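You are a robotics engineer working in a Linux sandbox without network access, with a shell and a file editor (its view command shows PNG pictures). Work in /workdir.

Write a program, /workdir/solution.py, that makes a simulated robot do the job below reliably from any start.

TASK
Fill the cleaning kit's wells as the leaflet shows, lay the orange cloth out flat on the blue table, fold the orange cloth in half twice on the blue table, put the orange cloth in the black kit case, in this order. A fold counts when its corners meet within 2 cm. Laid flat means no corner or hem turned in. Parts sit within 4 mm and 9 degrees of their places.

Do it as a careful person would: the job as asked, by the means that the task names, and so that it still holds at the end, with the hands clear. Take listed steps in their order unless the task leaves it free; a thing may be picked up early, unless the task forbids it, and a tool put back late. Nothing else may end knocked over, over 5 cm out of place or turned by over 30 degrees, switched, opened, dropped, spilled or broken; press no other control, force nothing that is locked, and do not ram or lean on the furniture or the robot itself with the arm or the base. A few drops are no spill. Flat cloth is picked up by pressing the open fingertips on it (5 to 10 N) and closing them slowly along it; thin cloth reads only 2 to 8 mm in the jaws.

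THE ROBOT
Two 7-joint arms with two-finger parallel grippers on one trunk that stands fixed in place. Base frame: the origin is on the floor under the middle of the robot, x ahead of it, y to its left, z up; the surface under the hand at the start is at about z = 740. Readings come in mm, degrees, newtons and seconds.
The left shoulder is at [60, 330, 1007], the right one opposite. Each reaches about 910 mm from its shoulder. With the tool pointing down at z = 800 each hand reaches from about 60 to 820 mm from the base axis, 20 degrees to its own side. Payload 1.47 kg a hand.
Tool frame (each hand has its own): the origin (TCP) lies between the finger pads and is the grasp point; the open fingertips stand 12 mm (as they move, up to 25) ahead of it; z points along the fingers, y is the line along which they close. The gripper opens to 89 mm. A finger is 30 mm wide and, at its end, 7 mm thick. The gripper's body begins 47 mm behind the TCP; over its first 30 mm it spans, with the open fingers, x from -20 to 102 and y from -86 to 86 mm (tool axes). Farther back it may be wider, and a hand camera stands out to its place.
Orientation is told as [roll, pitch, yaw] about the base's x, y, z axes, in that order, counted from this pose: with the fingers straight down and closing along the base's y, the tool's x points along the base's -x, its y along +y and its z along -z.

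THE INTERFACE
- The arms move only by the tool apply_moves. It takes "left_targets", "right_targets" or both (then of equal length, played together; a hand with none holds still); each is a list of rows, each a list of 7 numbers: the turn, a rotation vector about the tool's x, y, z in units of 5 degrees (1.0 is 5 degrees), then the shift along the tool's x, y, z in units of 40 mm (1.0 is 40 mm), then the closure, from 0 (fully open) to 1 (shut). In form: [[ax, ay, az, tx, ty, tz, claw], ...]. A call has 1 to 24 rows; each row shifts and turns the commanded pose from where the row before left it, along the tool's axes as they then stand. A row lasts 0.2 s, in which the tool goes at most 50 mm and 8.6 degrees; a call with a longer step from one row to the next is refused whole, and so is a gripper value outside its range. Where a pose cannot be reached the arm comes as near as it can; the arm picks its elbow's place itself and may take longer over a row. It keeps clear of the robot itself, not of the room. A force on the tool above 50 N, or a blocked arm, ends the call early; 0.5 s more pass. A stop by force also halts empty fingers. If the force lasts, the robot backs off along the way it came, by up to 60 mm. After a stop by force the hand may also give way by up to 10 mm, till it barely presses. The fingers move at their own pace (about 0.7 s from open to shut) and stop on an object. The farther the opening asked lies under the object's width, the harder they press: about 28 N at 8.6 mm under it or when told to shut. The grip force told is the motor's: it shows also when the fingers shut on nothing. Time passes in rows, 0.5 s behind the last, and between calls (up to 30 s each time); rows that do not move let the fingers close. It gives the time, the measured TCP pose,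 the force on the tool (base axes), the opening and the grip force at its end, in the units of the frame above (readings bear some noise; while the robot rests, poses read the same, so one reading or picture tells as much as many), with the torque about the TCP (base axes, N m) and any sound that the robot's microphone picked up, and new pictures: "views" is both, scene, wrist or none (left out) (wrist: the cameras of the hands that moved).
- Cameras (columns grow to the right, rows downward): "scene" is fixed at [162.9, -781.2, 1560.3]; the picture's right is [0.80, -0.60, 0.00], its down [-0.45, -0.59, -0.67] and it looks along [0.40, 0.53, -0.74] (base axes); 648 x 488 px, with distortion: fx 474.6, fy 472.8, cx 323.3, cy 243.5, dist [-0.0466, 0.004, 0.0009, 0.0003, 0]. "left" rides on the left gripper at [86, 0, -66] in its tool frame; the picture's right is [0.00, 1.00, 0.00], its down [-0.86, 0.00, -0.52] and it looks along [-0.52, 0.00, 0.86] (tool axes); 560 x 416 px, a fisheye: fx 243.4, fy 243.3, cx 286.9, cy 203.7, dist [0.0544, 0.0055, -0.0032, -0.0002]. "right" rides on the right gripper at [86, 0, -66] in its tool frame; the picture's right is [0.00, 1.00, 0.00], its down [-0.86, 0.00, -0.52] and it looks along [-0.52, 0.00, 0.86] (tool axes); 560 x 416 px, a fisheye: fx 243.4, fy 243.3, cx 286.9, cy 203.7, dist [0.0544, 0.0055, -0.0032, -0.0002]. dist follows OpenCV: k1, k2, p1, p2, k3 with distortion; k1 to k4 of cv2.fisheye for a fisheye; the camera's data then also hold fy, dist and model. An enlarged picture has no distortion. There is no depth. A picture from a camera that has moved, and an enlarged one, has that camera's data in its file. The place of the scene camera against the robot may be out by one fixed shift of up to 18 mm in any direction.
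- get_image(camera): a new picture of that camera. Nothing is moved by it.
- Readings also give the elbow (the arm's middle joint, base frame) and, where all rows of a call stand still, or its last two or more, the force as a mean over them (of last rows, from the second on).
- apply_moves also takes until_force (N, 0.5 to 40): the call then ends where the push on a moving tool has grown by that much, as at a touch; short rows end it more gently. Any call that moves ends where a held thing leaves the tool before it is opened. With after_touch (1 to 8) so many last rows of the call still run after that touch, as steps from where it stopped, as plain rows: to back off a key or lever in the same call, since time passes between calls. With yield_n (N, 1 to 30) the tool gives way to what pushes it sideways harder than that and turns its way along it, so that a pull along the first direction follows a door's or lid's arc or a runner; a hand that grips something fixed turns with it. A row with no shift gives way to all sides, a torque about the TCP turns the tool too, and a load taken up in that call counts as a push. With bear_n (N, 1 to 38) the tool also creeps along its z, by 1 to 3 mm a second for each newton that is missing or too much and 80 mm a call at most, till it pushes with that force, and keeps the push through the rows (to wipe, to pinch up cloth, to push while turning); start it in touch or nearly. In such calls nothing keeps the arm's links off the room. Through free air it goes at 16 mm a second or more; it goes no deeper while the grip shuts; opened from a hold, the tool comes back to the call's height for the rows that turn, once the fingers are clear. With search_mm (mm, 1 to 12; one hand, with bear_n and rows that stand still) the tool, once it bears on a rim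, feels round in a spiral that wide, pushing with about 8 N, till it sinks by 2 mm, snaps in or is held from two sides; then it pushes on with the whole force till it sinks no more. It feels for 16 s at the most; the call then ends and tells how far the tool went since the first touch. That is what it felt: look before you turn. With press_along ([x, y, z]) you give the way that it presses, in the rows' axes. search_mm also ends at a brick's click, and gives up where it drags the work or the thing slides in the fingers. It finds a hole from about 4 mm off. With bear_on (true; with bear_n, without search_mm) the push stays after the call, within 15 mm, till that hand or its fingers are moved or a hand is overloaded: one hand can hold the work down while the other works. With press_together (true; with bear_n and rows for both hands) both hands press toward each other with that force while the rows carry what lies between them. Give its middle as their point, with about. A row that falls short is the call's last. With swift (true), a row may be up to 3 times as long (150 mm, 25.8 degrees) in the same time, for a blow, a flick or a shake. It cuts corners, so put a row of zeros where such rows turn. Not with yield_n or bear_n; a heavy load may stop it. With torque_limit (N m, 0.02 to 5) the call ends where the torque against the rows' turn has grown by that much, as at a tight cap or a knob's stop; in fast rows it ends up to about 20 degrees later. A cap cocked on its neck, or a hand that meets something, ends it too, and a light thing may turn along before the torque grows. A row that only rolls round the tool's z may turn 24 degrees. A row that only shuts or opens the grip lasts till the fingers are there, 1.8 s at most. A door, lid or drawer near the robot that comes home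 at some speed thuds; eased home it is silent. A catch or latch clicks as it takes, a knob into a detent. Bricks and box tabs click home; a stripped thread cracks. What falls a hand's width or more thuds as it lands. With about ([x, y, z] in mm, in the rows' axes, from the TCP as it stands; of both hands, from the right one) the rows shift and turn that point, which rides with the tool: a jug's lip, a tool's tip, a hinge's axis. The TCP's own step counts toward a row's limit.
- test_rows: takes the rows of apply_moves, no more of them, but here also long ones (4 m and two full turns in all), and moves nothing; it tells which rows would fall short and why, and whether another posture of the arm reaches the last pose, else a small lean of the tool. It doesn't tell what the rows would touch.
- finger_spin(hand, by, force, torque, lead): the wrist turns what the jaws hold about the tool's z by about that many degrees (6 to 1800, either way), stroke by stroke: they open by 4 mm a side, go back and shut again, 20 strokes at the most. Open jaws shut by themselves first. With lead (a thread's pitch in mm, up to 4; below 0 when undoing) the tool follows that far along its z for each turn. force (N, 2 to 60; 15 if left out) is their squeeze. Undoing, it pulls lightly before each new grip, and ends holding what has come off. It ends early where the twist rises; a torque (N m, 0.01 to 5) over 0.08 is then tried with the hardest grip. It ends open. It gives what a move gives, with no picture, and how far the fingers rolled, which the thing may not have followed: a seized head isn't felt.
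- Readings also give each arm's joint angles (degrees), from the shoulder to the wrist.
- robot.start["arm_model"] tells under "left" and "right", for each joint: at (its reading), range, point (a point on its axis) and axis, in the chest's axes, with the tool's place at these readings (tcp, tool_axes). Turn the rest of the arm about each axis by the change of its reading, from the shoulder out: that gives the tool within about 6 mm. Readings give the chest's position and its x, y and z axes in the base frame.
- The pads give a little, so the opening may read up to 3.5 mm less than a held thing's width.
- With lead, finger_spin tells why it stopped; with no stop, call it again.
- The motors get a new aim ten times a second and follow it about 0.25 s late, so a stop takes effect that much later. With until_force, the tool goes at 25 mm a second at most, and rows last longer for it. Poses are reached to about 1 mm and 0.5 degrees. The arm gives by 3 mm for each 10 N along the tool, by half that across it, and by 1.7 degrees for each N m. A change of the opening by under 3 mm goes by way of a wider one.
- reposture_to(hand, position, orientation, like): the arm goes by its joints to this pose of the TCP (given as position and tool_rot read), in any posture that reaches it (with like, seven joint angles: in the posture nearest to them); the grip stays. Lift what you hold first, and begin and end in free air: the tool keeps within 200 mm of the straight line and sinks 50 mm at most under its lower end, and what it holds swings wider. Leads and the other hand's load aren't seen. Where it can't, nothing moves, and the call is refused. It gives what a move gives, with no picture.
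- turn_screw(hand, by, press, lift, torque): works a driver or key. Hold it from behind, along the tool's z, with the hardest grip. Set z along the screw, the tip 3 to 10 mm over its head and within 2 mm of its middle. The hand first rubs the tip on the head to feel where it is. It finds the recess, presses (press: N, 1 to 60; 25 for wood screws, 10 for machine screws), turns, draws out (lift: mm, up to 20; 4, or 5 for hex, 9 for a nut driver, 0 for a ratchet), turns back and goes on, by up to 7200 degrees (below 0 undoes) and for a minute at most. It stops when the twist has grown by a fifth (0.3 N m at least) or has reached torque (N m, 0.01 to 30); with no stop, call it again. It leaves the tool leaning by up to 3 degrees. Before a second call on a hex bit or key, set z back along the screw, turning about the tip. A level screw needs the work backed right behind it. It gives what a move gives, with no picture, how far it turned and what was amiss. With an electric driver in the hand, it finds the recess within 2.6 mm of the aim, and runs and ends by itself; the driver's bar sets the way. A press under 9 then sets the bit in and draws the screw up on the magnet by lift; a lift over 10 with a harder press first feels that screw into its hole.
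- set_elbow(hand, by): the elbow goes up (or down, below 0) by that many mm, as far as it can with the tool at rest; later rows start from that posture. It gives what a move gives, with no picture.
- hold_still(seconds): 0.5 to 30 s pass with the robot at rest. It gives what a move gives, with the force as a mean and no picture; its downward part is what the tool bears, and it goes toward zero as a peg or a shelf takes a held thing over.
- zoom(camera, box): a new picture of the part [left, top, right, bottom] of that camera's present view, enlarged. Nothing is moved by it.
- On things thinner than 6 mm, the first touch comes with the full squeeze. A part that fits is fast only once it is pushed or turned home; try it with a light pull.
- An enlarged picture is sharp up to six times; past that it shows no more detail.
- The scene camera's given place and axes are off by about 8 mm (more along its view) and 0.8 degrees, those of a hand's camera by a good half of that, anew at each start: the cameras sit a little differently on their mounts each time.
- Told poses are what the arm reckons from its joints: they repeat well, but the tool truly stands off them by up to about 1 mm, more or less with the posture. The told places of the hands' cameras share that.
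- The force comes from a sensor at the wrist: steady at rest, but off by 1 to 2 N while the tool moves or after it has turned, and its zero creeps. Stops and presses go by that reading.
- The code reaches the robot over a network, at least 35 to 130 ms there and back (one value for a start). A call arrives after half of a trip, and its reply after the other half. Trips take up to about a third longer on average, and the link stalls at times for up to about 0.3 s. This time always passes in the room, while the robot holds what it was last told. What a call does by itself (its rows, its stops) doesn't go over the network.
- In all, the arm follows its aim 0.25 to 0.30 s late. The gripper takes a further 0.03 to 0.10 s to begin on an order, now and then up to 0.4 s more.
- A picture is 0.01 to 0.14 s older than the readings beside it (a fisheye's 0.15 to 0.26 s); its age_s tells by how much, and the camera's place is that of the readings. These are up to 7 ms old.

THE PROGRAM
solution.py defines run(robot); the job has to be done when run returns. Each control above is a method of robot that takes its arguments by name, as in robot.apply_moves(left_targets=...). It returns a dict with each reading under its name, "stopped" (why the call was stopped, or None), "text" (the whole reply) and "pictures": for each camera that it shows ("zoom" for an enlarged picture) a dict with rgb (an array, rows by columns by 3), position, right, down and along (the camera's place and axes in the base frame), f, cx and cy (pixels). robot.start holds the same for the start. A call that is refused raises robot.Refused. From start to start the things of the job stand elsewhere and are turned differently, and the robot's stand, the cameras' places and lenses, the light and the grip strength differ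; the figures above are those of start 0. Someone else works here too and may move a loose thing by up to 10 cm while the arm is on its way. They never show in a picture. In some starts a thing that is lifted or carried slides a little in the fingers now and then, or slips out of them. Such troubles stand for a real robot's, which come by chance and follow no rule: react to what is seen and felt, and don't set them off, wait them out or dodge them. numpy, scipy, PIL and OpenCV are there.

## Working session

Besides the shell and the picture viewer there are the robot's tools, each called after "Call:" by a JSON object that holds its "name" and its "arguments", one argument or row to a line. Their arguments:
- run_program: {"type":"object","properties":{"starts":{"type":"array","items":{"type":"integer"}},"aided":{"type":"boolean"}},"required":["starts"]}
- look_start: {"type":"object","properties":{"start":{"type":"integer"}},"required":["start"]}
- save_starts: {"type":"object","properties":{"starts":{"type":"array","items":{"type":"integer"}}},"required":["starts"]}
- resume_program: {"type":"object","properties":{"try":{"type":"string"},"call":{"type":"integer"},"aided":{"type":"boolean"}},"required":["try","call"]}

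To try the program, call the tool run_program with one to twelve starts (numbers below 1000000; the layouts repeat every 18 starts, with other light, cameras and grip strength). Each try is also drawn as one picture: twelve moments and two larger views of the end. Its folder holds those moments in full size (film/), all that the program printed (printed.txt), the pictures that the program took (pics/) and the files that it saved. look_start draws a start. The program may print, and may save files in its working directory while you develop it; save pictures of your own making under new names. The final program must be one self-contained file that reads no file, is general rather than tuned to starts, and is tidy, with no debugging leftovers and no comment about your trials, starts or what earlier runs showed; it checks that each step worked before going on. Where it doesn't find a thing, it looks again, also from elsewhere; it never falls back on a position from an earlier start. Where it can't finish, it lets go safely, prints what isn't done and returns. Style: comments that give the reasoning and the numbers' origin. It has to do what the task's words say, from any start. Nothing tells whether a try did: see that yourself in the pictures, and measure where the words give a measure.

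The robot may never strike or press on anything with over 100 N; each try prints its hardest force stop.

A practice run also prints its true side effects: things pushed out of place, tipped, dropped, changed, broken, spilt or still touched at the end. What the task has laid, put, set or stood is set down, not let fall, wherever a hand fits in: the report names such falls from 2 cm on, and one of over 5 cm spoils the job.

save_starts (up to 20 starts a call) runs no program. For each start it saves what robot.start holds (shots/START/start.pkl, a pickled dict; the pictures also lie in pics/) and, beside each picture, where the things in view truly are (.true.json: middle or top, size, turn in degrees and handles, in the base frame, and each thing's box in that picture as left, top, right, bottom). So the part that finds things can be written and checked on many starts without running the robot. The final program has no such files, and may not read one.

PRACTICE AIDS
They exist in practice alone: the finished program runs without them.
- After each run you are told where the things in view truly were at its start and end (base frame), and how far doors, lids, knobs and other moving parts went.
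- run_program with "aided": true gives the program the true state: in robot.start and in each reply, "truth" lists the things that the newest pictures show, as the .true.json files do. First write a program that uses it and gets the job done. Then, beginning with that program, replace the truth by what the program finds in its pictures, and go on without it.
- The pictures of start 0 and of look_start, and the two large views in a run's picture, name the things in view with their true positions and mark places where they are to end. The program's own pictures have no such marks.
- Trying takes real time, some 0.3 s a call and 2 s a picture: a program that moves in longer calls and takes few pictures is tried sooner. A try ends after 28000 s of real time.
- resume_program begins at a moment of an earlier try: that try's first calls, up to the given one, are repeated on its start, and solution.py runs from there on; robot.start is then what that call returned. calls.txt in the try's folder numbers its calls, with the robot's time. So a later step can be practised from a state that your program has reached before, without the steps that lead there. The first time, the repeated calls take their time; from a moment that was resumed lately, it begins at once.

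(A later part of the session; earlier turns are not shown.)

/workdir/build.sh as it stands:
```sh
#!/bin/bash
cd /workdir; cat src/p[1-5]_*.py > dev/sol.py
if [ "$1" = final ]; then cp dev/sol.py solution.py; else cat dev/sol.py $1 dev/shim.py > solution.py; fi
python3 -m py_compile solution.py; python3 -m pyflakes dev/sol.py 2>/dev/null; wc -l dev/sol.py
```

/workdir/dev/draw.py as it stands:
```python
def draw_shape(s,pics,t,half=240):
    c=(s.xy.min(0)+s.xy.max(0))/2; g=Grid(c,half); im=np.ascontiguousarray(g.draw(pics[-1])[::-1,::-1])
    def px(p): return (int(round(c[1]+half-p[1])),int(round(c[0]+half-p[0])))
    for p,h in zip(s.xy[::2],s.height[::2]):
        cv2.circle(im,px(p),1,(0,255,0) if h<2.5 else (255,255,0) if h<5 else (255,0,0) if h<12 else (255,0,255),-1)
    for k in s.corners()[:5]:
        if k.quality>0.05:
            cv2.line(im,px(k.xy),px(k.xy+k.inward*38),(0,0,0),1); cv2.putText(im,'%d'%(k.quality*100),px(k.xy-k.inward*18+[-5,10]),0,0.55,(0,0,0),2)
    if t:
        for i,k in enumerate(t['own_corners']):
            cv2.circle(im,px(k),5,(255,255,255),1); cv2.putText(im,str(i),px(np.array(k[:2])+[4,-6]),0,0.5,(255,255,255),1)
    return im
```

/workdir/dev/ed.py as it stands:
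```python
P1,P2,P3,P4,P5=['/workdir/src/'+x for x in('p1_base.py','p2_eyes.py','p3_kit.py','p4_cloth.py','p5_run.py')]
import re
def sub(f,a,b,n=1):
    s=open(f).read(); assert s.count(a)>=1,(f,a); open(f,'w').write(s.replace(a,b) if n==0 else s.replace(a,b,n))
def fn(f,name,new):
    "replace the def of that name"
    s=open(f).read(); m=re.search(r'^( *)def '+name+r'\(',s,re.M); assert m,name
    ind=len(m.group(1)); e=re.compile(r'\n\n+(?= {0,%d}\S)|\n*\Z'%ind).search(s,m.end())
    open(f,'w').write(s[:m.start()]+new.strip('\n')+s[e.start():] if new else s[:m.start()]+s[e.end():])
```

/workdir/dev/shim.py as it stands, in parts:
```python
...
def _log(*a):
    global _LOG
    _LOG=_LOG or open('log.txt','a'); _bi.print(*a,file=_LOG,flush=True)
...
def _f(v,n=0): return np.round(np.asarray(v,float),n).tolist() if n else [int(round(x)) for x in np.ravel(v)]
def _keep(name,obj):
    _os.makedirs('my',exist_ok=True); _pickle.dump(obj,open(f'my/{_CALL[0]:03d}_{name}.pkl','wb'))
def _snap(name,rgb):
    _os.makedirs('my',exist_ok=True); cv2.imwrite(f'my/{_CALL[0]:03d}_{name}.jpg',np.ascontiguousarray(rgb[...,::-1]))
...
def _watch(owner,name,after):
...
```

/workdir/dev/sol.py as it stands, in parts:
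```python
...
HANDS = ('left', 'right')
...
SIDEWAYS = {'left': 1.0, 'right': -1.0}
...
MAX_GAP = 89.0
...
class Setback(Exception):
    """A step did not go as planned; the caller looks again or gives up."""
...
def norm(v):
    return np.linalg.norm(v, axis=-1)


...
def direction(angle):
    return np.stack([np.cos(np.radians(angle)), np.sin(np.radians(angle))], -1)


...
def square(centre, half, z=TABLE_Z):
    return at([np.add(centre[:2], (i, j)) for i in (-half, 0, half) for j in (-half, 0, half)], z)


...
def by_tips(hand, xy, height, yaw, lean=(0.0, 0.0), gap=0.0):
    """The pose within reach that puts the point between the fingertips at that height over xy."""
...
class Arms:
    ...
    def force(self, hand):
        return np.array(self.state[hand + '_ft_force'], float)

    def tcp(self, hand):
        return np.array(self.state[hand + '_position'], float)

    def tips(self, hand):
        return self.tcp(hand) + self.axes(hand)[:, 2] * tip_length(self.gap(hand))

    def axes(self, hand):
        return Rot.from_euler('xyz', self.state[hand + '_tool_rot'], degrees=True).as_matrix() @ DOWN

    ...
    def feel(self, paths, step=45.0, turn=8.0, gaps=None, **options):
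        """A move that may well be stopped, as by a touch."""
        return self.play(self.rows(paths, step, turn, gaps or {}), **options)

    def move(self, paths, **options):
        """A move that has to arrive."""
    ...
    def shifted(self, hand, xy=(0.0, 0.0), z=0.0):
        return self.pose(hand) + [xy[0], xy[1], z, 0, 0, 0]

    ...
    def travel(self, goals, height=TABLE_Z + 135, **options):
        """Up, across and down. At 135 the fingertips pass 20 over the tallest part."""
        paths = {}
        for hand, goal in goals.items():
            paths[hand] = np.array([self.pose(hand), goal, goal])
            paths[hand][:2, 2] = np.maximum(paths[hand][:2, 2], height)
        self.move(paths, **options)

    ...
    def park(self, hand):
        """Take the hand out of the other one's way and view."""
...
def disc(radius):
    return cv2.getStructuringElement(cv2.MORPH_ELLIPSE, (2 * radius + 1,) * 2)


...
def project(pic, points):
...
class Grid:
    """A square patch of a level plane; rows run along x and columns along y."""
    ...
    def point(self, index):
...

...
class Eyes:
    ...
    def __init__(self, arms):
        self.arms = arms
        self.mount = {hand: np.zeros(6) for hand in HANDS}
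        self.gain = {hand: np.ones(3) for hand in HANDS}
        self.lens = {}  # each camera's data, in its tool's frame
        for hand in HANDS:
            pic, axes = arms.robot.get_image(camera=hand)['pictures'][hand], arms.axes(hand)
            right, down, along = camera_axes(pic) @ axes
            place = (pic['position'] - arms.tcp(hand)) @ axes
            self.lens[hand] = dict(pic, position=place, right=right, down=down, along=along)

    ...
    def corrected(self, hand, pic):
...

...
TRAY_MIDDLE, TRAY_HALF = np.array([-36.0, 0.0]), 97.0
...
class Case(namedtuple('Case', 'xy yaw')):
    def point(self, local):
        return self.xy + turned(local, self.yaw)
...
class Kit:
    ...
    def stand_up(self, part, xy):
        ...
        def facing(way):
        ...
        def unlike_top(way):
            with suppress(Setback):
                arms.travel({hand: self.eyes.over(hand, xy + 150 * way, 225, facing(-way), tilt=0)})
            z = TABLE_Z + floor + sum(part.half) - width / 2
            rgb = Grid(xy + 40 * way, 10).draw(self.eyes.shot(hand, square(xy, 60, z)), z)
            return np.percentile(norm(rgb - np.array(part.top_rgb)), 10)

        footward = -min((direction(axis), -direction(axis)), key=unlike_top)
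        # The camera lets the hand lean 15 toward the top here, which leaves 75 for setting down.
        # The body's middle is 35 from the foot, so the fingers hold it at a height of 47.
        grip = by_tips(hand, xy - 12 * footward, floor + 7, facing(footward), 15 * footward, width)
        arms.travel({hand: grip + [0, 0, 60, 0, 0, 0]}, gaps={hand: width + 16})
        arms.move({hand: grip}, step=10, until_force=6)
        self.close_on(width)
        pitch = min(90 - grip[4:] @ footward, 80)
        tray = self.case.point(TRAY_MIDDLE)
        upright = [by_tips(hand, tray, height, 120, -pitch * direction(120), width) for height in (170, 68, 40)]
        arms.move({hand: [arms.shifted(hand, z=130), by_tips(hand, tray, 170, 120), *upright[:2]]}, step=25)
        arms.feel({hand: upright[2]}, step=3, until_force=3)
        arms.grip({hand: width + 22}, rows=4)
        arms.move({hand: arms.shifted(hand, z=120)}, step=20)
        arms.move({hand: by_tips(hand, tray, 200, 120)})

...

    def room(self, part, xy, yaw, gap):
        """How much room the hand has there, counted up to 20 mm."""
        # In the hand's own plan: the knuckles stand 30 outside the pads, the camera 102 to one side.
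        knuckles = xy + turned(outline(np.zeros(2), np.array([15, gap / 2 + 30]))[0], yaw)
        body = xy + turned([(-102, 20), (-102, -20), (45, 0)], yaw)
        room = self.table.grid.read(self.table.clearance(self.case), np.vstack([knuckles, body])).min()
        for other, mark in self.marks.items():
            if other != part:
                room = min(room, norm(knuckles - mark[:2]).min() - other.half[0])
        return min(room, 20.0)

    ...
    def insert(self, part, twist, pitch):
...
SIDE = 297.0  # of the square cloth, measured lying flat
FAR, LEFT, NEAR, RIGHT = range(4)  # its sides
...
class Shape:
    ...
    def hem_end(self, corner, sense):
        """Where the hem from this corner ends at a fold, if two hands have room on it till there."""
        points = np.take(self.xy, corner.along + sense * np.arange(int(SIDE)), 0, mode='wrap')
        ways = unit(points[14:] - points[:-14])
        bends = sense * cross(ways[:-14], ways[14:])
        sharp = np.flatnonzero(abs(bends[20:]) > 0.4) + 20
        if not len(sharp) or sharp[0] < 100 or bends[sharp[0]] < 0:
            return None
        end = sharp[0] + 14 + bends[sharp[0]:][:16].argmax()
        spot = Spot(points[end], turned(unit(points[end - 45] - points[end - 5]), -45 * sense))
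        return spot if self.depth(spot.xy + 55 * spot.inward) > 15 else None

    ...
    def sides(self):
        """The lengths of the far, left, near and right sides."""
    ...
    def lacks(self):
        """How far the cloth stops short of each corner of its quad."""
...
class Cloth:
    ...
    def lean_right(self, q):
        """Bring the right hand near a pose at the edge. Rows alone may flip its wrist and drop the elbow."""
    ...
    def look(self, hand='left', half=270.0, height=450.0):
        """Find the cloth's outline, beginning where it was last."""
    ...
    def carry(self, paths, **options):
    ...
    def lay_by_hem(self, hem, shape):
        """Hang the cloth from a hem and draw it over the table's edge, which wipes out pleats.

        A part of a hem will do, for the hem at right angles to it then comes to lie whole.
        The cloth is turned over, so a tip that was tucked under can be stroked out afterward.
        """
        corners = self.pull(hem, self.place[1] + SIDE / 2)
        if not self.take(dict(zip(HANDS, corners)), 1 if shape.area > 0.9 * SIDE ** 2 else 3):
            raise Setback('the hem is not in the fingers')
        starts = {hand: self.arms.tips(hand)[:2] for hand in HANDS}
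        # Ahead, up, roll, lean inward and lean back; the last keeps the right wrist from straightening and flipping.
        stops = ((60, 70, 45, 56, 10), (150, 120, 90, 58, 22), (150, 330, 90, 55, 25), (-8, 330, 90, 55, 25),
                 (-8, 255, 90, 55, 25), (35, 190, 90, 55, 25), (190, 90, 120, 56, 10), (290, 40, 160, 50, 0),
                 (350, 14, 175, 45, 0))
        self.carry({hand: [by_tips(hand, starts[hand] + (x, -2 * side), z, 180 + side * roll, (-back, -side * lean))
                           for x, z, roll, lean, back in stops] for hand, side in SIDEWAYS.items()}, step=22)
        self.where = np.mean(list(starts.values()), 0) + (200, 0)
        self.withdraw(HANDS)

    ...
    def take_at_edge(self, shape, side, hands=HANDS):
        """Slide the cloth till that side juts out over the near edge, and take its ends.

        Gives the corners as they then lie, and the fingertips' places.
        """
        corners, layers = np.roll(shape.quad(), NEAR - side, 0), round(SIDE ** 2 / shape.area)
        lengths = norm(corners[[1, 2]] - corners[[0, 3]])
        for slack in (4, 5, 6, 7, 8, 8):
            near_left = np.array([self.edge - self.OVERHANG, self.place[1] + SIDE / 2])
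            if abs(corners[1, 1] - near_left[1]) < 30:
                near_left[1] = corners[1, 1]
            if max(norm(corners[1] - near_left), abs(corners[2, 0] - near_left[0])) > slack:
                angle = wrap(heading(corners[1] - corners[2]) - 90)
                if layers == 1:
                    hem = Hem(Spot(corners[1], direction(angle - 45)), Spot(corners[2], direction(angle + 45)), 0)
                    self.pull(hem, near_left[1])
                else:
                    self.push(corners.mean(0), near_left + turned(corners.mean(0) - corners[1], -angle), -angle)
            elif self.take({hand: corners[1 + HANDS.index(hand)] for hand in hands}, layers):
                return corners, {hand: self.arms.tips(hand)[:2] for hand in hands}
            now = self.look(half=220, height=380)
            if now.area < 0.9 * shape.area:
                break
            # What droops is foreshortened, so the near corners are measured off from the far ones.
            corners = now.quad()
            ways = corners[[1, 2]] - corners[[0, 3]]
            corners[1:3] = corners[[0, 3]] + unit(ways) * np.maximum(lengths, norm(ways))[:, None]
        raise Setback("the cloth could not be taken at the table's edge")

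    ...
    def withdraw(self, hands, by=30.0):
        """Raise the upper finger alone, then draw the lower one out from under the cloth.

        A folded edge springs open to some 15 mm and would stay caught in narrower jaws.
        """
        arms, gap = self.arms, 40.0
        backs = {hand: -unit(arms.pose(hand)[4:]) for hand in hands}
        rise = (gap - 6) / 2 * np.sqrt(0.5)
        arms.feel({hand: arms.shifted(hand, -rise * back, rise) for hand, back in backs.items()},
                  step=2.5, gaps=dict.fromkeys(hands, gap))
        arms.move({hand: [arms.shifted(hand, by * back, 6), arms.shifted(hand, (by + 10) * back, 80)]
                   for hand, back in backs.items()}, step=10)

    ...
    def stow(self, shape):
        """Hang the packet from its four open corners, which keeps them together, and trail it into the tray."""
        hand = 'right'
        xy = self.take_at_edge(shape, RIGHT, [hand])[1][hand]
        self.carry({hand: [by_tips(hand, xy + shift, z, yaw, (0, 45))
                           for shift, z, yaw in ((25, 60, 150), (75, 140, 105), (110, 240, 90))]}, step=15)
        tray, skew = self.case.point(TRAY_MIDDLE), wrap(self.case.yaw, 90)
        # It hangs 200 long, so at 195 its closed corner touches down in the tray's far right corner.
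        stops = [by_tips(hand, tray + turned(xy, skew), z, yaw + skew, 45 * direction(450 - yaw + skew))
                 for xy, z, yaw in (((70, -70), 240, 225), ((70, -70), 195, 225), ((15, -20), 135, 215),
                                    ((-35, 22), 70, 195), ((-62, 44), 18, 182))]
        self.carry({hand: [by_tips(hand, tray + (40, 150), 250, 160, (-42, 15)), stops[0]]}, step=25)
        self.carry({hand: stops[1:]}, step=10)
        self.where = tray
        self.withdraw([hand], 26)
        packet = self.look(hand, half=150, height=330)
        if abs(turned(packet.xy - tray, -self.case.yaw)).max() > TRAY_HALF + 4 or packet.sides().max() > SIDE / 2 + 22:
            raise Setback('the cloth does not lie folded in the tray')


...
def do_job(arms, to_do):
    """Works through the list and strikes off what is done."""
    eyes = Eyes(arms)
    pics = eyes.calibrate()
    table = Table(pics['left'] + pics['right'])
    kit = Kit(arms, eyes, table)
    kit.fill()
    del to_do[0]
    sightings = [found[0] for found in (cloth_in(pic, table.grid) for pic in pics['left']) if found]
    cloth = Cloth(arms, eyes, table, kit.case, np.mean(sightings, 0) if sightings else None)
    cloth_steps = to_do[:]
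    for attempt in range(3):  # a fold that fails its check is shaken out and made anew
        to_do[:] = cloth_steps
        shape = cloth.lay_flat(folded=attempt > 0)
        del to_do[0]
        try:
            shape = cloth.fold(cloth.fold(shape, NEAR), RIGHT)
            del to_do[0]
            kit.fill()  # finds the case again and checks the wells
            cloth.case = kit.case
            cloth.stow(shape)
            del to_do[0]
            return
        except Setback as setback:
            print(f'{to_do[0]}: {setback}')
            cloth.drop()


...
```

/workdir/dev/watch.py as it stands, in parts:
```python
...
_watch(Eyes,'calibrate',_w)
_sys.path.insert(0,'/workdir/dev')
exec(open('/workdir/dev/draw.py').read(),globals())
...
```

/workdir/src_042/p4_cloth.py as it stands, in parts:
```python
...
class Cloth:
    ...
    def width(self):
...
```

```bash
cd /workdir && cat > /tmp/e.py <<'EOF'
import sys; sys.path.insert(0,'/workdir/dev')
from ed import *
sub(P3,'''        # The camera lets the hand lean 15 toward the top here, which leaves 75 for setting down.
        # The body's middle is 35 from the foot, so the fingers hold it at a height of 47.
        grip = by_tips(hand, xy - 12 * footward, floor + 7, facing(footward), 15 * footward, width)
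''','''        # The camera has to be on the foot's side. Where it has no room, the part is first laid in the tray as it is.
        sense = max((1, -1), key=lambda s: self.room(part, xy, facing(s * footward), width + 16, 130))
        # The camera lets the hand lean 15 toward the top here, which leaves 75 for setting down.
        # The body's middle is 35 from the foot, so the fingers hold it at a height of 47.
        grip = by_tips(hand, xy - 12 * footward, floor + 7, facing(sense * footward), 15 * (sense > 0) * footward, width)
''')
sub(P3,'''        pitch = min(90 - grip[4:] @ footward, 80)
        tray = self.case.point(TRAY_MIDDLE)
        upright = [by_tips(hand, tray, height, 120, -pitch * direction(120), width) for height in (170, 68, 40)]
        arms.move({hand: [arms.shifted(hand, z=130), by_tips(hand, tray, 170, 120), *upright[:2]]}, step=25)
        arms.feel({hand: upright[2]}, step=3, until_force=3)
''','''        lean, tray = grip[4:] @ footward, self.case.point(TRAY_MIDDLE)
        pitch, heights = (min(90 - lean, 80), (170, 68, 40)) if sense > 0 else (lean, (170, 35, 5))
        down = [by_tips(hand, tray, height, 120, -pitch * direction(120), width) for height in heights]
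        arms.move({hand: [arms.shifted(hand, z=130), by_tips(hand, tray, 170, 120), *down[:2]]}, step=25)
        arms.feel({hand: down[2]}, step=3, until_force=3)
''')
sub(P3,'def room(self, part, xy, yaw, gap):','def room(self, part, xy, yaw, gap, camera=102):')
sub(P3,'[(-102, 20), (-102, -20), (45, 0)]','[(-camera, 20), (-camera, -20), (45, 0)]')

sub(P2,'''        self.lens = {}  # each camera's data, in its tool's frame
''','''        self.lens = {'scene': arms.robot.get_image(camera='scene')['pictures']['scene']}  # a hand's in its tool frame
''')
fn(P2,'shot','''
    def zoom(self, camera, points):
        """A picture that just holds these points, given in the frame that the camera is fixed in."""
        lens = self.lens[camera]
        pixels = project(lens, points)
        size = np.array(lens['rgb'].shape[1::-1])
        low = np.clip(pixels.min(0), 0, size - 20)
        box = [int(v) for v in (*low, *np.clip(pixels.max(0), low + 20, size))]
        return self.arms.robot.zoom(camera=camera, box=box)['pictures']['zoom']

    def shot(self, hand, points):
        return self.corrected(hand, self.zoom(hand, (points - self.arms.tcp(hand)) @ self.arms.axes(hand)))
''')
sub(P4,"sharp[0] < 100","sharp[0] < 128")
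fn(P4,'take','''
    def far_marks(self, corners):
        """Where the scene camera sees the two far corners; NaN for one that an arm may hide.

        That camera's place is off by up to 40, so only a change between two such looks tells anything.
        """
        middle = corners[[0, 3]].mean(0)
        pic, grid = self.eyes.zoom('scene', square(middle, 200)), Grid(middle, 240)
        cloth = cv2.morphologyEx(grid.share(pic, 'orange'), cv2.MORPH_OPEN, disc(4)) > 0.5
        hidden = cv2.erode((~cloth & (grid.share(pic, 'blue') < 0.5)).astype(np.uint8), disc(4)) > 0
        points, marks = grid.xy[cloth], np.full((2, 2), np.nan)
        for mark, side in zip(marks, SIDEWAYS.values()):
            tip = points[np.argsort(points @ (1, side))[-500:]]
            if len(tip) and not hidden[norm(grid.xy - tip.mean(0)) < 30].any():
                mark[:] = tip.mean(0)
        return marks

    def lower_finger(self, hand, corner, gap, depth, away, z):
        """The pose with the lower fingertip so far in from the corner, off the table's edge and up."""
        way, rise = np.array([0, -SIDEWAYS[hand]]), gap / 2 * np.sqrt(0.5)
        return by_tips(hand, (self.edge - 17 - away, corner[1]) + way * (depth + rise), z + rise, 180, 45 * way, gap)

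    def get_ready(self, corners):
        """Hold the hands open over their corners.

        The wider the jaws, the higher the upper finger passes over the cloth; but on a
        short side two of them would meet.
        """
        if 'left' not in corners:
            self.arms.park('left')
        gap = 56.0 if 0 < np.ptp([corner[1] for corner in corners.values()]) < 210 else MAX_GAP
        poses = {hand: self.lower_finger(hand, corner, gap, -19, 8, 45) for hand, corner in corners.items()}
        self.lean_right(poses['right'])
        self.arms.travel(poses, gaps=dict.fromkeys(corners, gap))

    def take(self, corners, layers):
        """Close the jaws on both faces of the overhang, reaching 26 in from each hand's corner.

        Tells whether the cloth lies flat between the jaws; if not, they let go again.
        """
        arms, wide = self.arms, self.arms.opening['right']
        ways = {hand: np.array([0, -SIDEWAYS[hand]]) for hand in corners}
        free = {hand: arms.force(hand) for hand in corners}

        def go(stops, step):
            arms.move({hand: [self.lower_finger(hand, corners[hand], *stop) for stop in stops] for hand in corners},
                      step=step, gaps=dict.fromkeys(corners, stops[-1][0]))

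        closing = [(gap, 26 + layers // 4 * 3, 0, 2 - 11 * gap / wide) for gap in np.linspace(wide, 0, 4)]
        # Once the finger touches, it only moves up and outward, or it would roll the corner under.
        go([(wide, -19, 8, -34), (wide, 32, 0, -34), (wide, 27, 5, -16), closing[0]], 10)
        go(closing[1:], 1.8)
        arms.grip(dict.fromkeys(corners, 0))
        for _ in range(3):  # closing pulls the cloth taut between two hands, whose arms give 0.7 mm a newton
            pull = min((arms.force(hand) - free[hand])[:2] @ way for hand, way in ways.items())
            if pull > 1.5 and len(ways) == 2:
                arms.move({hand: arms.shifted(hand, 0.6 * pull * way) for hand, way in ways.items()})
        flat = all(0.7 < arms.gap(hand) < 2.5 + 1.5 * layers for hand in corners)
        if not flat:
            go(closing[-2::-1], 3)
            go([(wide, 6, 4, 0), (wide, -19, 8, 5), (wide, -19, 8, 55)], 10)
        return flat
''')
sub(P4,'''            elif self.take({hand: corners[1 + HANDS.index(hand)] for hand in hands}, layers):
                return corners, {hand: self.arms.tips(hand)[:2] for hand in hands}''','''            else:
                ends = {hand: corners[1 + HANDS.index(hand)] for hand in hands}
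                self.get_ready(ends)
                marks = self.far_marks(corners)
                if self.take(ends, layers):
                    drawn = self.far_marks(corners) - marks
                    return corners, np.where(norm(drawn)[:, None] < 30, drawn, 0)''')
sub(P4,'''        Gives the corners as they then lie, and the fingertips' places.
''','''        The jaws bend the hems up, which draws the far corners along by up to 20. Gives the
        corners as they lay before that, and how far the far ones were drawn.
''')
sub(P4,'''        corners = self.pull(hem, self.place[1] + SIDE / 2)
        if not self.take(dict(zip(HANDS, corners)), 1 if''','''        ends = dict(zip(HANDS, self.pull(hem, self.place[1] + SIDE / 2)))
        self.get_ready(ends)
        if not self.take(ends, 1 if''')
sub(P4,'''        xy = self.take_at_edge(shape, RIGHT, [hand])[1][hand]
''','''        self.take_at_edge(shape, RIGHT, [hand])
        xy = self.arms.tips(hand)[:2]
''')
fn(P4,'fold','''
    def fold(self, shape, side, short=(0, 0)):
        """Turn one side over onto the opposite one, corner onto corner or short of it by so much."""
        lengths = np.roll(shape.sides(), NEAR - side)[[LEFT, RIGHT]].clip(SIDE - 1, SIDE + 10)
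        corners, drawn = self.take_at_edge(shape, side)
        aside, paths = (corners[[0, 3]] + drawn - corners[1:3])[:, 1].mean(), {}
        for hand, far, length, (ahead, _) in zip(HANDS, corners[[0, 3], 0], lengths, drawn):
            start, sign = self.arms.tips(hand)[:2], SIDEWAYS[hand]
            inset = start[0] - (far - length) + 6  # once let go, the hem slides on by 6
            end = np.array([far + ahead - inset, start[1] + aside - sign]) - short
            paths[hand] = []
            for share in np.linspace(0, 1, 13)[1:]:  # an arc low enough never to pull at the lower half
                cosine, sine = direction(180 * share)
                xy = start + (end - start) * (1 - cosine) / 2 - (0, 2 * sign * sine)
                paths[hand].append(by_tips(hand, xy, 2 + 95 * sine + 14 * share, 180 + 175 * sign * share,
                                           (0, -sign * (45 + 15 * sine))))
        self.carry(paths, step=18)
        self.where = np.average(corners, 0, [3, 1, 1, 3])
        self.withdraw(HANDS)
        folded = self.look(half=210, height=330)
        # A half that lands short or long adds half of that to the depth, one that lands aside all of it to the width.
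        excess = folded.sides() - [norm(corners[0] - corners[3]), SIDE / 2] * 2
        if (abs(excess) > [16, 11] * 2).any() or folded.lacks().max() > 25:
            raise Setback('the corners do not meet')
        return folded
''')
sub(P4,"arms.shifted(hand, by * back, 6)","arms.shifted(hand, by * back, 10)")
sub(P5,"cloth.fold(cloth.fold(shape, NEAR), RIGHT)","cloth.fold(cloth.fold(shape, NEAR), RIGHT, (4, 3))")
EOF
python3 /tmp/e.py; cat >> dev/watch.py <<'EOF'
def _w(r,s,cam,p):
    if cam=='scene': _snap('scene',r['rgb']); _keep('scene',(r,p.mean(0)))
_watch(Eyes,'zoom',_w)
_watch(Cloth,'take_at_edge',lambda r,*a:_log('DRAWN',_f(r[1],1)))
EOF
sed -i "s/if 'take>travel' in w\[2\]/if 'take>travel' in w[2] or 'get_ready>travel' in w[2]/; s/        m=re.search/        if l.startswith('DRAWN'): S['d']=''.join(l.split()[1:])\n        m=re.search/; s/for a,b in zip(near,far)))/for a,b in zip(near,far)),S.get('d',''))/" dev/F2; ./build.sh
```

```text
1528 dev/sol.py
```

Call:
{"name": "run_program", "arguments": {
  "starts": [0,2,3,4,5,7,8,10,12,14,15,17],
  "aided": true
}}

```text
start 0: the program ran to its end; ended at 659 s after 323 calls; force stops 0; side effects: none; picture: runs/046_start0/film.png
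truly, at the start (base frame, mm): solvent bottle middle [653.0, -310.0, 784.0], turned 165.0 degrees; swab tube middle [674.0, -152.0, 781.0], turned 86.0 degrees; reel cleaner middle [671.0, -207.0, 776.0], turned -148.0 degrees; orange cloth middle [622.0, 219.0, 757.0], its own corners [[572.0, 295.0, 746.0], [615.0, 216.0, 741.0], [558.0, 186.0, 757.0], [682.0, 321.0, 741.0]], 26% lying open; blue table top [680.0, 50.0, 740.0], turned -90.0 degrees; black kit case top [490.0, -204.0, 744.0], turned -90.0 degrees; black kit case middle [490.0, -240.0, 755.0], turned -90.0 degrees
truly, at the end (base frame, mm): solvent bottle middle [551.0, -343.0, 787.0], turned -165.0 degrees; swab tube middle [491.0, -343.0, 785.0], turned 176.0 degrees; reel cleaner middle [430.0, -342.0, 780.0], turned -89.0 degrees; orange cloth middle [493.0, -194.0, 749.0], its own corners [[451.0, -113.0, 747.0], [441.0, -115.0, 751.0], [419.0, -118.0, 748.0], [450.0, -112.0, 746.0]], 27% lying open; blue table top [680.0, 50.0, 740.0], turned -90.0 degrees; black kit case top [490.0, -204.0, 744.0], turned -90.0 degrees; black kit case middle [490.0, -240.0, 755.0], turned -90.0 degrees

start 2: the program ran to its end; ended at 222 s after 161 calls; force stops 0; side effects: none; picture: runs/046_start2/film.png
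truly, at the start (base frame, mm): solvent bottle middle [680.0, -24.0, 784.0], turned 11.0 degrees; swab tube middle [710.0, -333.0, 781.0], turned -45.0 degrees; reel cleaner middle [627.0, -67.0, 776.0], turned 90.0 degrees; orange cloth middle [570.0, 229.0, 762.0], its own corners [[528.0, 309.0, 748.0], [550.0, 232.0, 742.0], [522.0, 230.0, 758.0], [668.0, 296.0, 741.0]], 24% lying open; blue table top [680.0, 100.0, 740.0], turned -90.0 degrees; black kit case top [490.0, -154.0, 744.0], turned -90.0 degrees; black kit case middle [490.0, -190.0, 755.0], turned -90.0 degrees; leaflet middle [875.0, -181.0, 873.0], turned -91.0 degrees
truly, at the end (base frame, mm): solvent bottle middle [553.0, -293.0, 787.0], turned -18.0 degrees; swab tube middle [486.0, -150.0, 785.0], turned -51.0 degrees; reel cleaner middle [627.0, -67.0, 776.0], turned 90.0 degrees; orange cloth middle [570.0, 229.0, 762.0], its own corners [[528.0, 309.0, 748.0], [550.0, 232.0, 742.0], [522.0, 230.0, 758.0], [668.0, 296.0, 741.0]], 24% lying open; blue table top [680.0, 100.0, 740.0], turned -90.0 degrees; black kit case top [490.0, -154.0, 744.0], turned -90.0 degrees; black kit case middle [490.0, -190.0, 755.0], turned -90.0 degrees

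start 3: the program ran to its end; ended at 651 s after 313 calls; force stops 0; side effects: none; picture: runs/046_start3/film.png
truly, at the start (base frame, mm): solvent bottle middle [631.0, -355.0, 784.0], turned 75.0 degrees; swab tube middle [706.0, -317.0, 781.0], turned -6.0 degrees; reel cleaner middle [725.0, -165.0, 776.0], turned 62.0 degrees; orange cloth middle [508.0, 220.0, 761.0], its own corners [[413.0, 243.0, 752.0], [482.0, 205.0, 743.0], [539.0, 124.0, 784.0], [545.0, 347.0, 741.0]], 28% lying open; blue table top [680.0, 0.0, 740.0], turned -90.0 degrees; black kit case top [490.0, -254.0, 744.0], turned -90.0 degrees
truly, at the end (base frame, mm): solvent bottle middle [552.0, -392.0, 787.0], turned 75.0 degrees; swab tube middle [491.0, -392.0, 785.0], turned 54.0 degrees; reel cleaner middle [430.0, -391.0, 780.0], turned -90.0 degrees; orange cloth middle [493.0, -250.0, 752.0], its own corners [[433.0, -173.0, 746.0], [429.0, -175.0, 746.0], [429.0, -174.0, 752.0], [428.0, -177.0, 745.0]], 25% lying open; blue table top [680.0, 0.0, 740.0], turned -90.0 degrees; black kit case top [490.0, -254.0, 744.0], turned -90.0 degrees; black kit case middle [490.0, -290.0, 755.0], turned -90.0 degrees

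start 4: the program ran to its end; ended at 637 s after 302 calls; force stops 0; side effects: none; picture: runs/046_start4/film.png
truly, at the start (base frame, mm): solvent bottle middle [627.0, 14.0, 784.0], turned 64.0 degrees; swab tube middle [694.0, -134.0, 781.0], turned -88.0 degrees; reel cleaner middle [501.0, -49.0, 776.0], turned -50.0 degrees; orange cloth middle [490.0, 271.0, 760.0], its own corners [[418.0, 324.0, 754.0], [483.0, 266.0, 741.0], [466.0, 242.0, 796.0], [532.0, 374.0, 741.0]], 28% lying open; blue table top [630.0, 50.0, 740.0], turned -90.0 degrees; black kit case top [440.0, -204.0, 744.0], turned -90.0 degrees
truly, at the end (base frame, mm): solvent bottle middle [502.0, -343.0, 787.0], turned 63.0 degrees; swab tube middle [442.0, -343.0, 785.0], turned -13.0 degrees; reel cleaner middle [380.0, -342.0, 780.0], turned -90.0 degrees; orange cloth middle [445.0, -204.0, 752.0], its own corners [[388.0, -129.0, 747.0], [391.0, -123.0, 747.0], [388.0, -123.0, 749.0], [384.0, -129.0, 745.0]], 25% lying open; blue table top [630.0, 50.0, 740.0], turned -90.0 degrees; black kit case top [440.0, -204.0, 744.0], turned -90.0 degrees; black kit case middle [440.0, -240.0, 755.0], turned -90.0 degrees

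start 5: the program ran to its end; ended at 1026 s after 461 calls; force stops 0; side effects: none; picture: runs/046_start5/film.png
truly, at the start (base frame, mm): solvent bottle middle [693.0, -269.0, 784.0], turned -67.0 degrees; swab tube middle [524.0, -36.0, 781.0], turned 71.0 degrees; reel cleaner middle [626.0, -447.0, 776.0], turned 17.0 degrees; orange cloth middle [603.0, 328.0, 761.0], its own corners [[553.0, 406.0, 751.0], [573.0, 321.0, 742.0], [526.0, 288.0, 741.0], [687.0, 381.0, 741.0]], 22% lying open; blue table top [680.0, 50.0, 740.0], turned -90.0 degrees; black kit case top [490.0, -204.0, 744.0], turned -90.0 degrees
truly, at the end (base frame, mm): solvent bottle middle [551.0, -343.0, 787.0], turned -111.0 degrees; swab tube middle [493.0, -342.0, 785.0], turned 71.0 degrees; reel cleaner middle [431.0, -342.0, 780.0], turned -90.0 degrees; orange cloth middle [438.0, 256.0, 748.0], its own corners [[383.0, 391.0, 741.0], [494.0, 219.0, 761.0], [386.0, 133.0, 745.0], [404.0, 389.0, 747.0]], 34% lying open; blue table top [680.0, 50.0, 740.0], turned -90.0 degrees; black kit case top [490.0, -204.0, 744.0], turned -90.0 degrees; black kit case middle [490.0, -240.0, 755.0], turned -90.0 degrees

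start 7: the program ran to its end; ended at 537 s after 271 calls; force stops 0; side effects: none; picture: runs/046_start7/film.png
truly, at the start (base frame, mm): solvent bottle middle [596.0, -453.0, 784.0], turned -128.0 degrees; swab tube middle [600.0, -164.0, 781.0], turned -80.0 degrees; reel cleaner middle [660.0, -323.0, 776.0], turned -153.0 degrees; orange cloth middle [560.0, 223.0, 760.0], its own corners [[465.0, 248.0, 745.0], [535.0, 204.0, 743.0], [538.0, 180.0, 763.0], [597.0, 333.0, 741.0]], 28% lying open; blue table top [630.0, 0.0, 740.0], turned -90.0 degrees; black kit case top [440.0, -254.0, 744.0], turned -90.0 degrees; black kit case middle [440.0, -290.0, 755.0], turned -90.0 degrees; leaflet middle [827.0, -327.0, 873.0], turned -97.0 degrees
truly, at the end (base frame, mm): solvent bottle middle [503.0, -392.0, 787.0], turned -113.0 degrees; swab tube middle [443.0, -392.0, 785.0], turned -79.0 degrees; reel cleaner middle [381.0, -393.0, 780.0], turned 90.0 degrees; orange cloth middle [446.0, -255.0, 753.0], its own corners [[391.0, -174.0, 747.0], [388.0, -177.0, 746.0], [394.0, -179.0, 759.0], [397.0, -175.0, 748.0]], 24% lying open; blue table top [630.0, 0.0, 740.0], turned -90.0 degrees; black kit case top [440.0, -254.0, 744.0], turned -90.0 degrees; black kit case middle [440.0, -290.0, 755.0], turned -90.0 degrees

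start 8: the program ran to its end; ended at 603 s after 288 calls; force stops 0; side effects: none; picture: runs/046_start8/film.png
truly, at the start (base frame, mm): solvent bottle middle [619.0, -145.0, 784.0], turned -22.0 degrees; swab tube middle [497.0, 12.0, 781.0], turned 122.0 degrees; reel cleaner middle [627.0, -321.0, 776.0], turned -85.0 degrees; orange cloth middle [477.0, 284.0, 760.0], its own corners [[394.0, 337.0, 751.0], [457.0, 282.0, 741.0], [451.0, 176.0, 742.0], [566.0, 378.0, 741.0]], 30% lying open; blue table top [580.0, 50.0, 740.0], turned -90.0 degrees; black kit case top [390.0, -204.0, 744.0], turned -90.0 degrees; black kit case middle [390.0, -240.0, 755.0], turned -90.0 degrees; leaflet middle [783.0, -254.0, 873.0], turned -94.0 degrees
truly, at the end (base frame, mm): solvent bottle middle [452.0, -344.0, 787.0], turned 54.0 degrees; swab tube middle [393.0, -343.0, 785.0], turned 122.0 degrees; reel cleaner middle [330.0, -342.0, 780.0], turned -91.0 degrees; orange cloth middle [390.0, -215.0, 754.0], its own corners [[340.0, -128.0, 745.0], [354.0, -134.0, 748.0], [367.0, -132.0, 749.0], [340.0, -133.0, 747.0]], 24% lying open; blue table top [580.0, 50.0, 740.0], turned -90.0 degrees; black kit case top [390.0, -204.0, 744.0], turned -90.0 degrees; black kit case middle [390.0, -240.0, 755.0], turned -90.0 degrees; leaflet middle [783.0, -254.0, 873.0], turned -94.0 degrees

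start 10: the program ran to its end; ended at 881 s after 427 calls; force stops 0; side effects: none; picture: runs/046_start10/film.png
truly, at the start (base frame, mm): solvent bottle middle [618.0, -240.0, 784.0], turned 92.0 degrees; swab tube middle [561.0, -54.0, 781.0], turned 76.0 degrees; reel cleaner middle [547.0, -149.0, 776.0], turned -161.0 degrees; orange cloth middle [464.0, 319.0, 763.0], its own corners [[417.0, 395.0, 748.0], [450.0, 317.0, 741.0], [405.0, 286.0, 741.0], [548.0, 385.0, 741.0]], 24% lying open; blue table top [580.0, 150.0, 740.0], turned -90.0 degrees; black kit case top [390.0, -104.0, 744.0], turned -90.0 degrees
truly, at the end (base frame, mm): solvent bottle middle [452.0, -242.0, 787.0], turned 137.0 degrees; swab tube middle [393.0, -242.0, 785.0], turned 54.0 degrees; reel cleaner middle [331.0, -243.0, 780.0], turned -90.0 degrees; orange cloth middle [388.0, -100.0, 754.0], its own corners [[343.0, -22.0, 748.0], [335.0, -24.0, 749.0], [334.0, -21.0, 745.0], [342.0, -21.0, 746.0]], 24% lying open; blue table top [580.0, 150.0, 740.0], turned -90.0 degrees; black kit case top [390.0, -103.0, 744.0], turned -90.0 degrees; black kit case middle [390.0, -140.0, 755.0], turned -90.0 degrees

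start 12: the program ran to its end; ended at 811 s after 380 calls; force stops 0; side effects: none; picture: runs/046_start12/film.png
truly, at the start (base frame, mm): solvent bottle middle [794.0, -396.0, 784.0], turned -179.0 degrees; swab tube middle [676.0, -80.0, 781.0], turned 154.0 degrees; reel cleaner middle [739.0, -269.0, 776.0], turned -77.0 degrees; orange cloth middle [608.0, 244.0, 763.0], its own corners [[561.0, 323.0, 760.0], [554.0, 251.0, 743.0], [529.0, 212.0, 741.0], [677.0, 309.0, 741.0]], 21% lying open; blue table top [730.0, 50.0, 740.0], turned -90.0 degrees; black kit case top [540.0, -204.0, 744.0], turned -90.0 degrees
truly, at the end (base frame, mm): solvent bottle middle [602.0, -343.0, 787.0], turned -147.0 degrees; swab tube middle [541.0, -342.0, 785.0], turned 148.0 degrees; reel cleaner middle [480.0, -342.0, 780.0], turned -91.0 degrees; orange cloth middle [541.0, -198.0, 753.0], its own corners [[483.0, -124.0, 747.0], [482.0, -125.0, 752.0], [481.0, -123.0, 745.0], [489.0, -121.0, 746.0]], 25% lying open; blue table top [730.0, 50.0, 740.0], turned -90.0 degrees; black kit case top [540.0, -204.0, 744.0], turned -90.0 degrees; black kit case middle [540.0, -240.0, 755.0], turned -90.0 degrees

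start 14: the program ran to its end; ended at 627 s after 310 calls; force stops 0; side effects: none; picture: runs/046_start14/film.png
truly, at the start (base frame, mm): solvent bottle middle [670.0, -225.0, 784.0], turned 81.0 degrees; swab tube middle [745.0, -282.0, 781.0], turned 89.0 degrees; reel cleaner middle [709.0, -60.0, 776.0], turned 85.0 degrees; orange cloth middle [613.0, 298.0, 757.0], its own corners [[538.0, 363.0, 743.0], [600.0, 293.0, 741.0], [645.0, 152.0, 741.0], [683.0, 409.0, 741.0]], 36% lying open; blue table top [680.0, 50.0, 740.0], turned -90.0 degrees; black kit case top [490.0, -204.0, 744.0], turned -90.0 degrees
truly, at the end (base frame, mm): solvent bottle middle [552.0, -343.0, 787.0], turned 81.0 degrees; swab tube middle [491.0, -341.0, 785.0], turned 179.0 degrees; reel cleaner middle [430.0, -341.0, 780.0], turned -90.0 degrees; orange cloth middle [493.0, -201.0, 751.0], its own corners [[425.0, -125.0, 747.0], [437.0, -122.0, 748.0], [433.0, -125.0, 749.0], [427.0, -128.0, 745.0]], 26% lying open; blue table top [680.0, 50.0, 740.0], turned -90.0 degrees; black kit case top [490.0, -204.0, 744.0], turned -90.0 degrees; black kit case middle [490.0, -240.0, 755.0], turned -90.0 degrees

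start 15: the program ran to its end; ended at 617 s after 305 calls; force stops 0; side effects: none; picture: runs/046_start15/film.png
truly, at the start (base frame, mm): solvent bottle middle [651.0, -373.0, 784.0], turned -66.0 degrees; swab tube middle [660.0, -215.0, 781.0], turned 159.0 degrees; reel cleaner middle [512.0, -27.0, 776.0], turned 172.0 degrees; orange cloth middle [497.0, 243.0, 765.0], its own corners [[446.0, 314.0, 750.0], [461.0, 257.0, 741.0], [423.0, 211.0, 742.0], [597.0, 302.0, 741.0]], 22% lying open; blue table top [630.0, 50.0, 740.0], turned -90.0 degrees; black kit case top [440.0, -204.0, 744.0], turned -90.0 degrees
truly, at the end (base frame, mm): solvent bottle middle [501.0, -343.0, 787.0], turned -67.0 degrees; swab tube middle [441.0, -343.0, 785.0], turned -141.0 degrees; reel cleaner middle [380.0, -343.0, 780.0], turned 89.0 degrees; orange cloth middle [451.0, -192.0, 752.0], its own corners [[399.0, -116.0, 748.0], [390.0, -120.0, 756.0], [386.0, -118.0, 746.0], [391.0, -117.0, 747.0]], 25% lying open; blue table top [630.0, 50.0, 740.0], turned -90.0 degrees; black kit case top [440.0, -204.0, 744.0], turned -90.0 degrees; black kit case middle [440.0, -240.0, 755.0], turned -90.0 degrees

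start 17: the program ran to its end; ended at 1042 s after 461 calls; force stops 0; side effects: none; picture: runs/046_start17/film.png
truly, at the start (base frame, mm): solvent bottle middle [636.0, -43.0, 784.0], turned 52.0 degrees; swab tube middle [583.0, -204.0, 781.0], turned 61.0 degrees; reel cleaner middle [641.0, -145.0, 776.0], turned -114.0 degrees; orange cloth middle [522.0, 184.0, 758.0], its own corners [[458.0, 257.0, 741.0], [483.0, 198.0, 741.0], [522.0, 52.0, 741.0], [607.0, 278.0, 741.0]], 34% lying open; blue table top [630.0, 0.0, 740.0], turned -90.0 degrees; black kit case top [440.0, -254.0, 744.0], turned -90.0 degrees; black kit case middle [440.0, -290.0, 755.0], turned -90.0 degrees; leaflet middle [791.0, -152.0, 873.0], turned -94.0 degrees
truly, at the end (base frame, mm): solvent bottle middle [503.0, -391.0, 787.0], turned -54.0 degrees; swab tube middle [442.0, -392.0, 785.0], turned 16.0 degrees; reel cleaner middle [380.0, -393.0, 780.0], turned 89.0 degrees; orange cloth middle [481.0, 322.0, 745.0], its own corners [[548.0, 249.0, 747.0], [552.0, 259.0, 746.0], [554.0, 254.0, 744.0], [552.0, 246.0, 742.0]], 27% lying open; blue table top [630.0, 0.0, 740.0], turned -90.0 degrees; black kit case top [440.0, -254.0, 744.0], turned -90.0 degrees
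```

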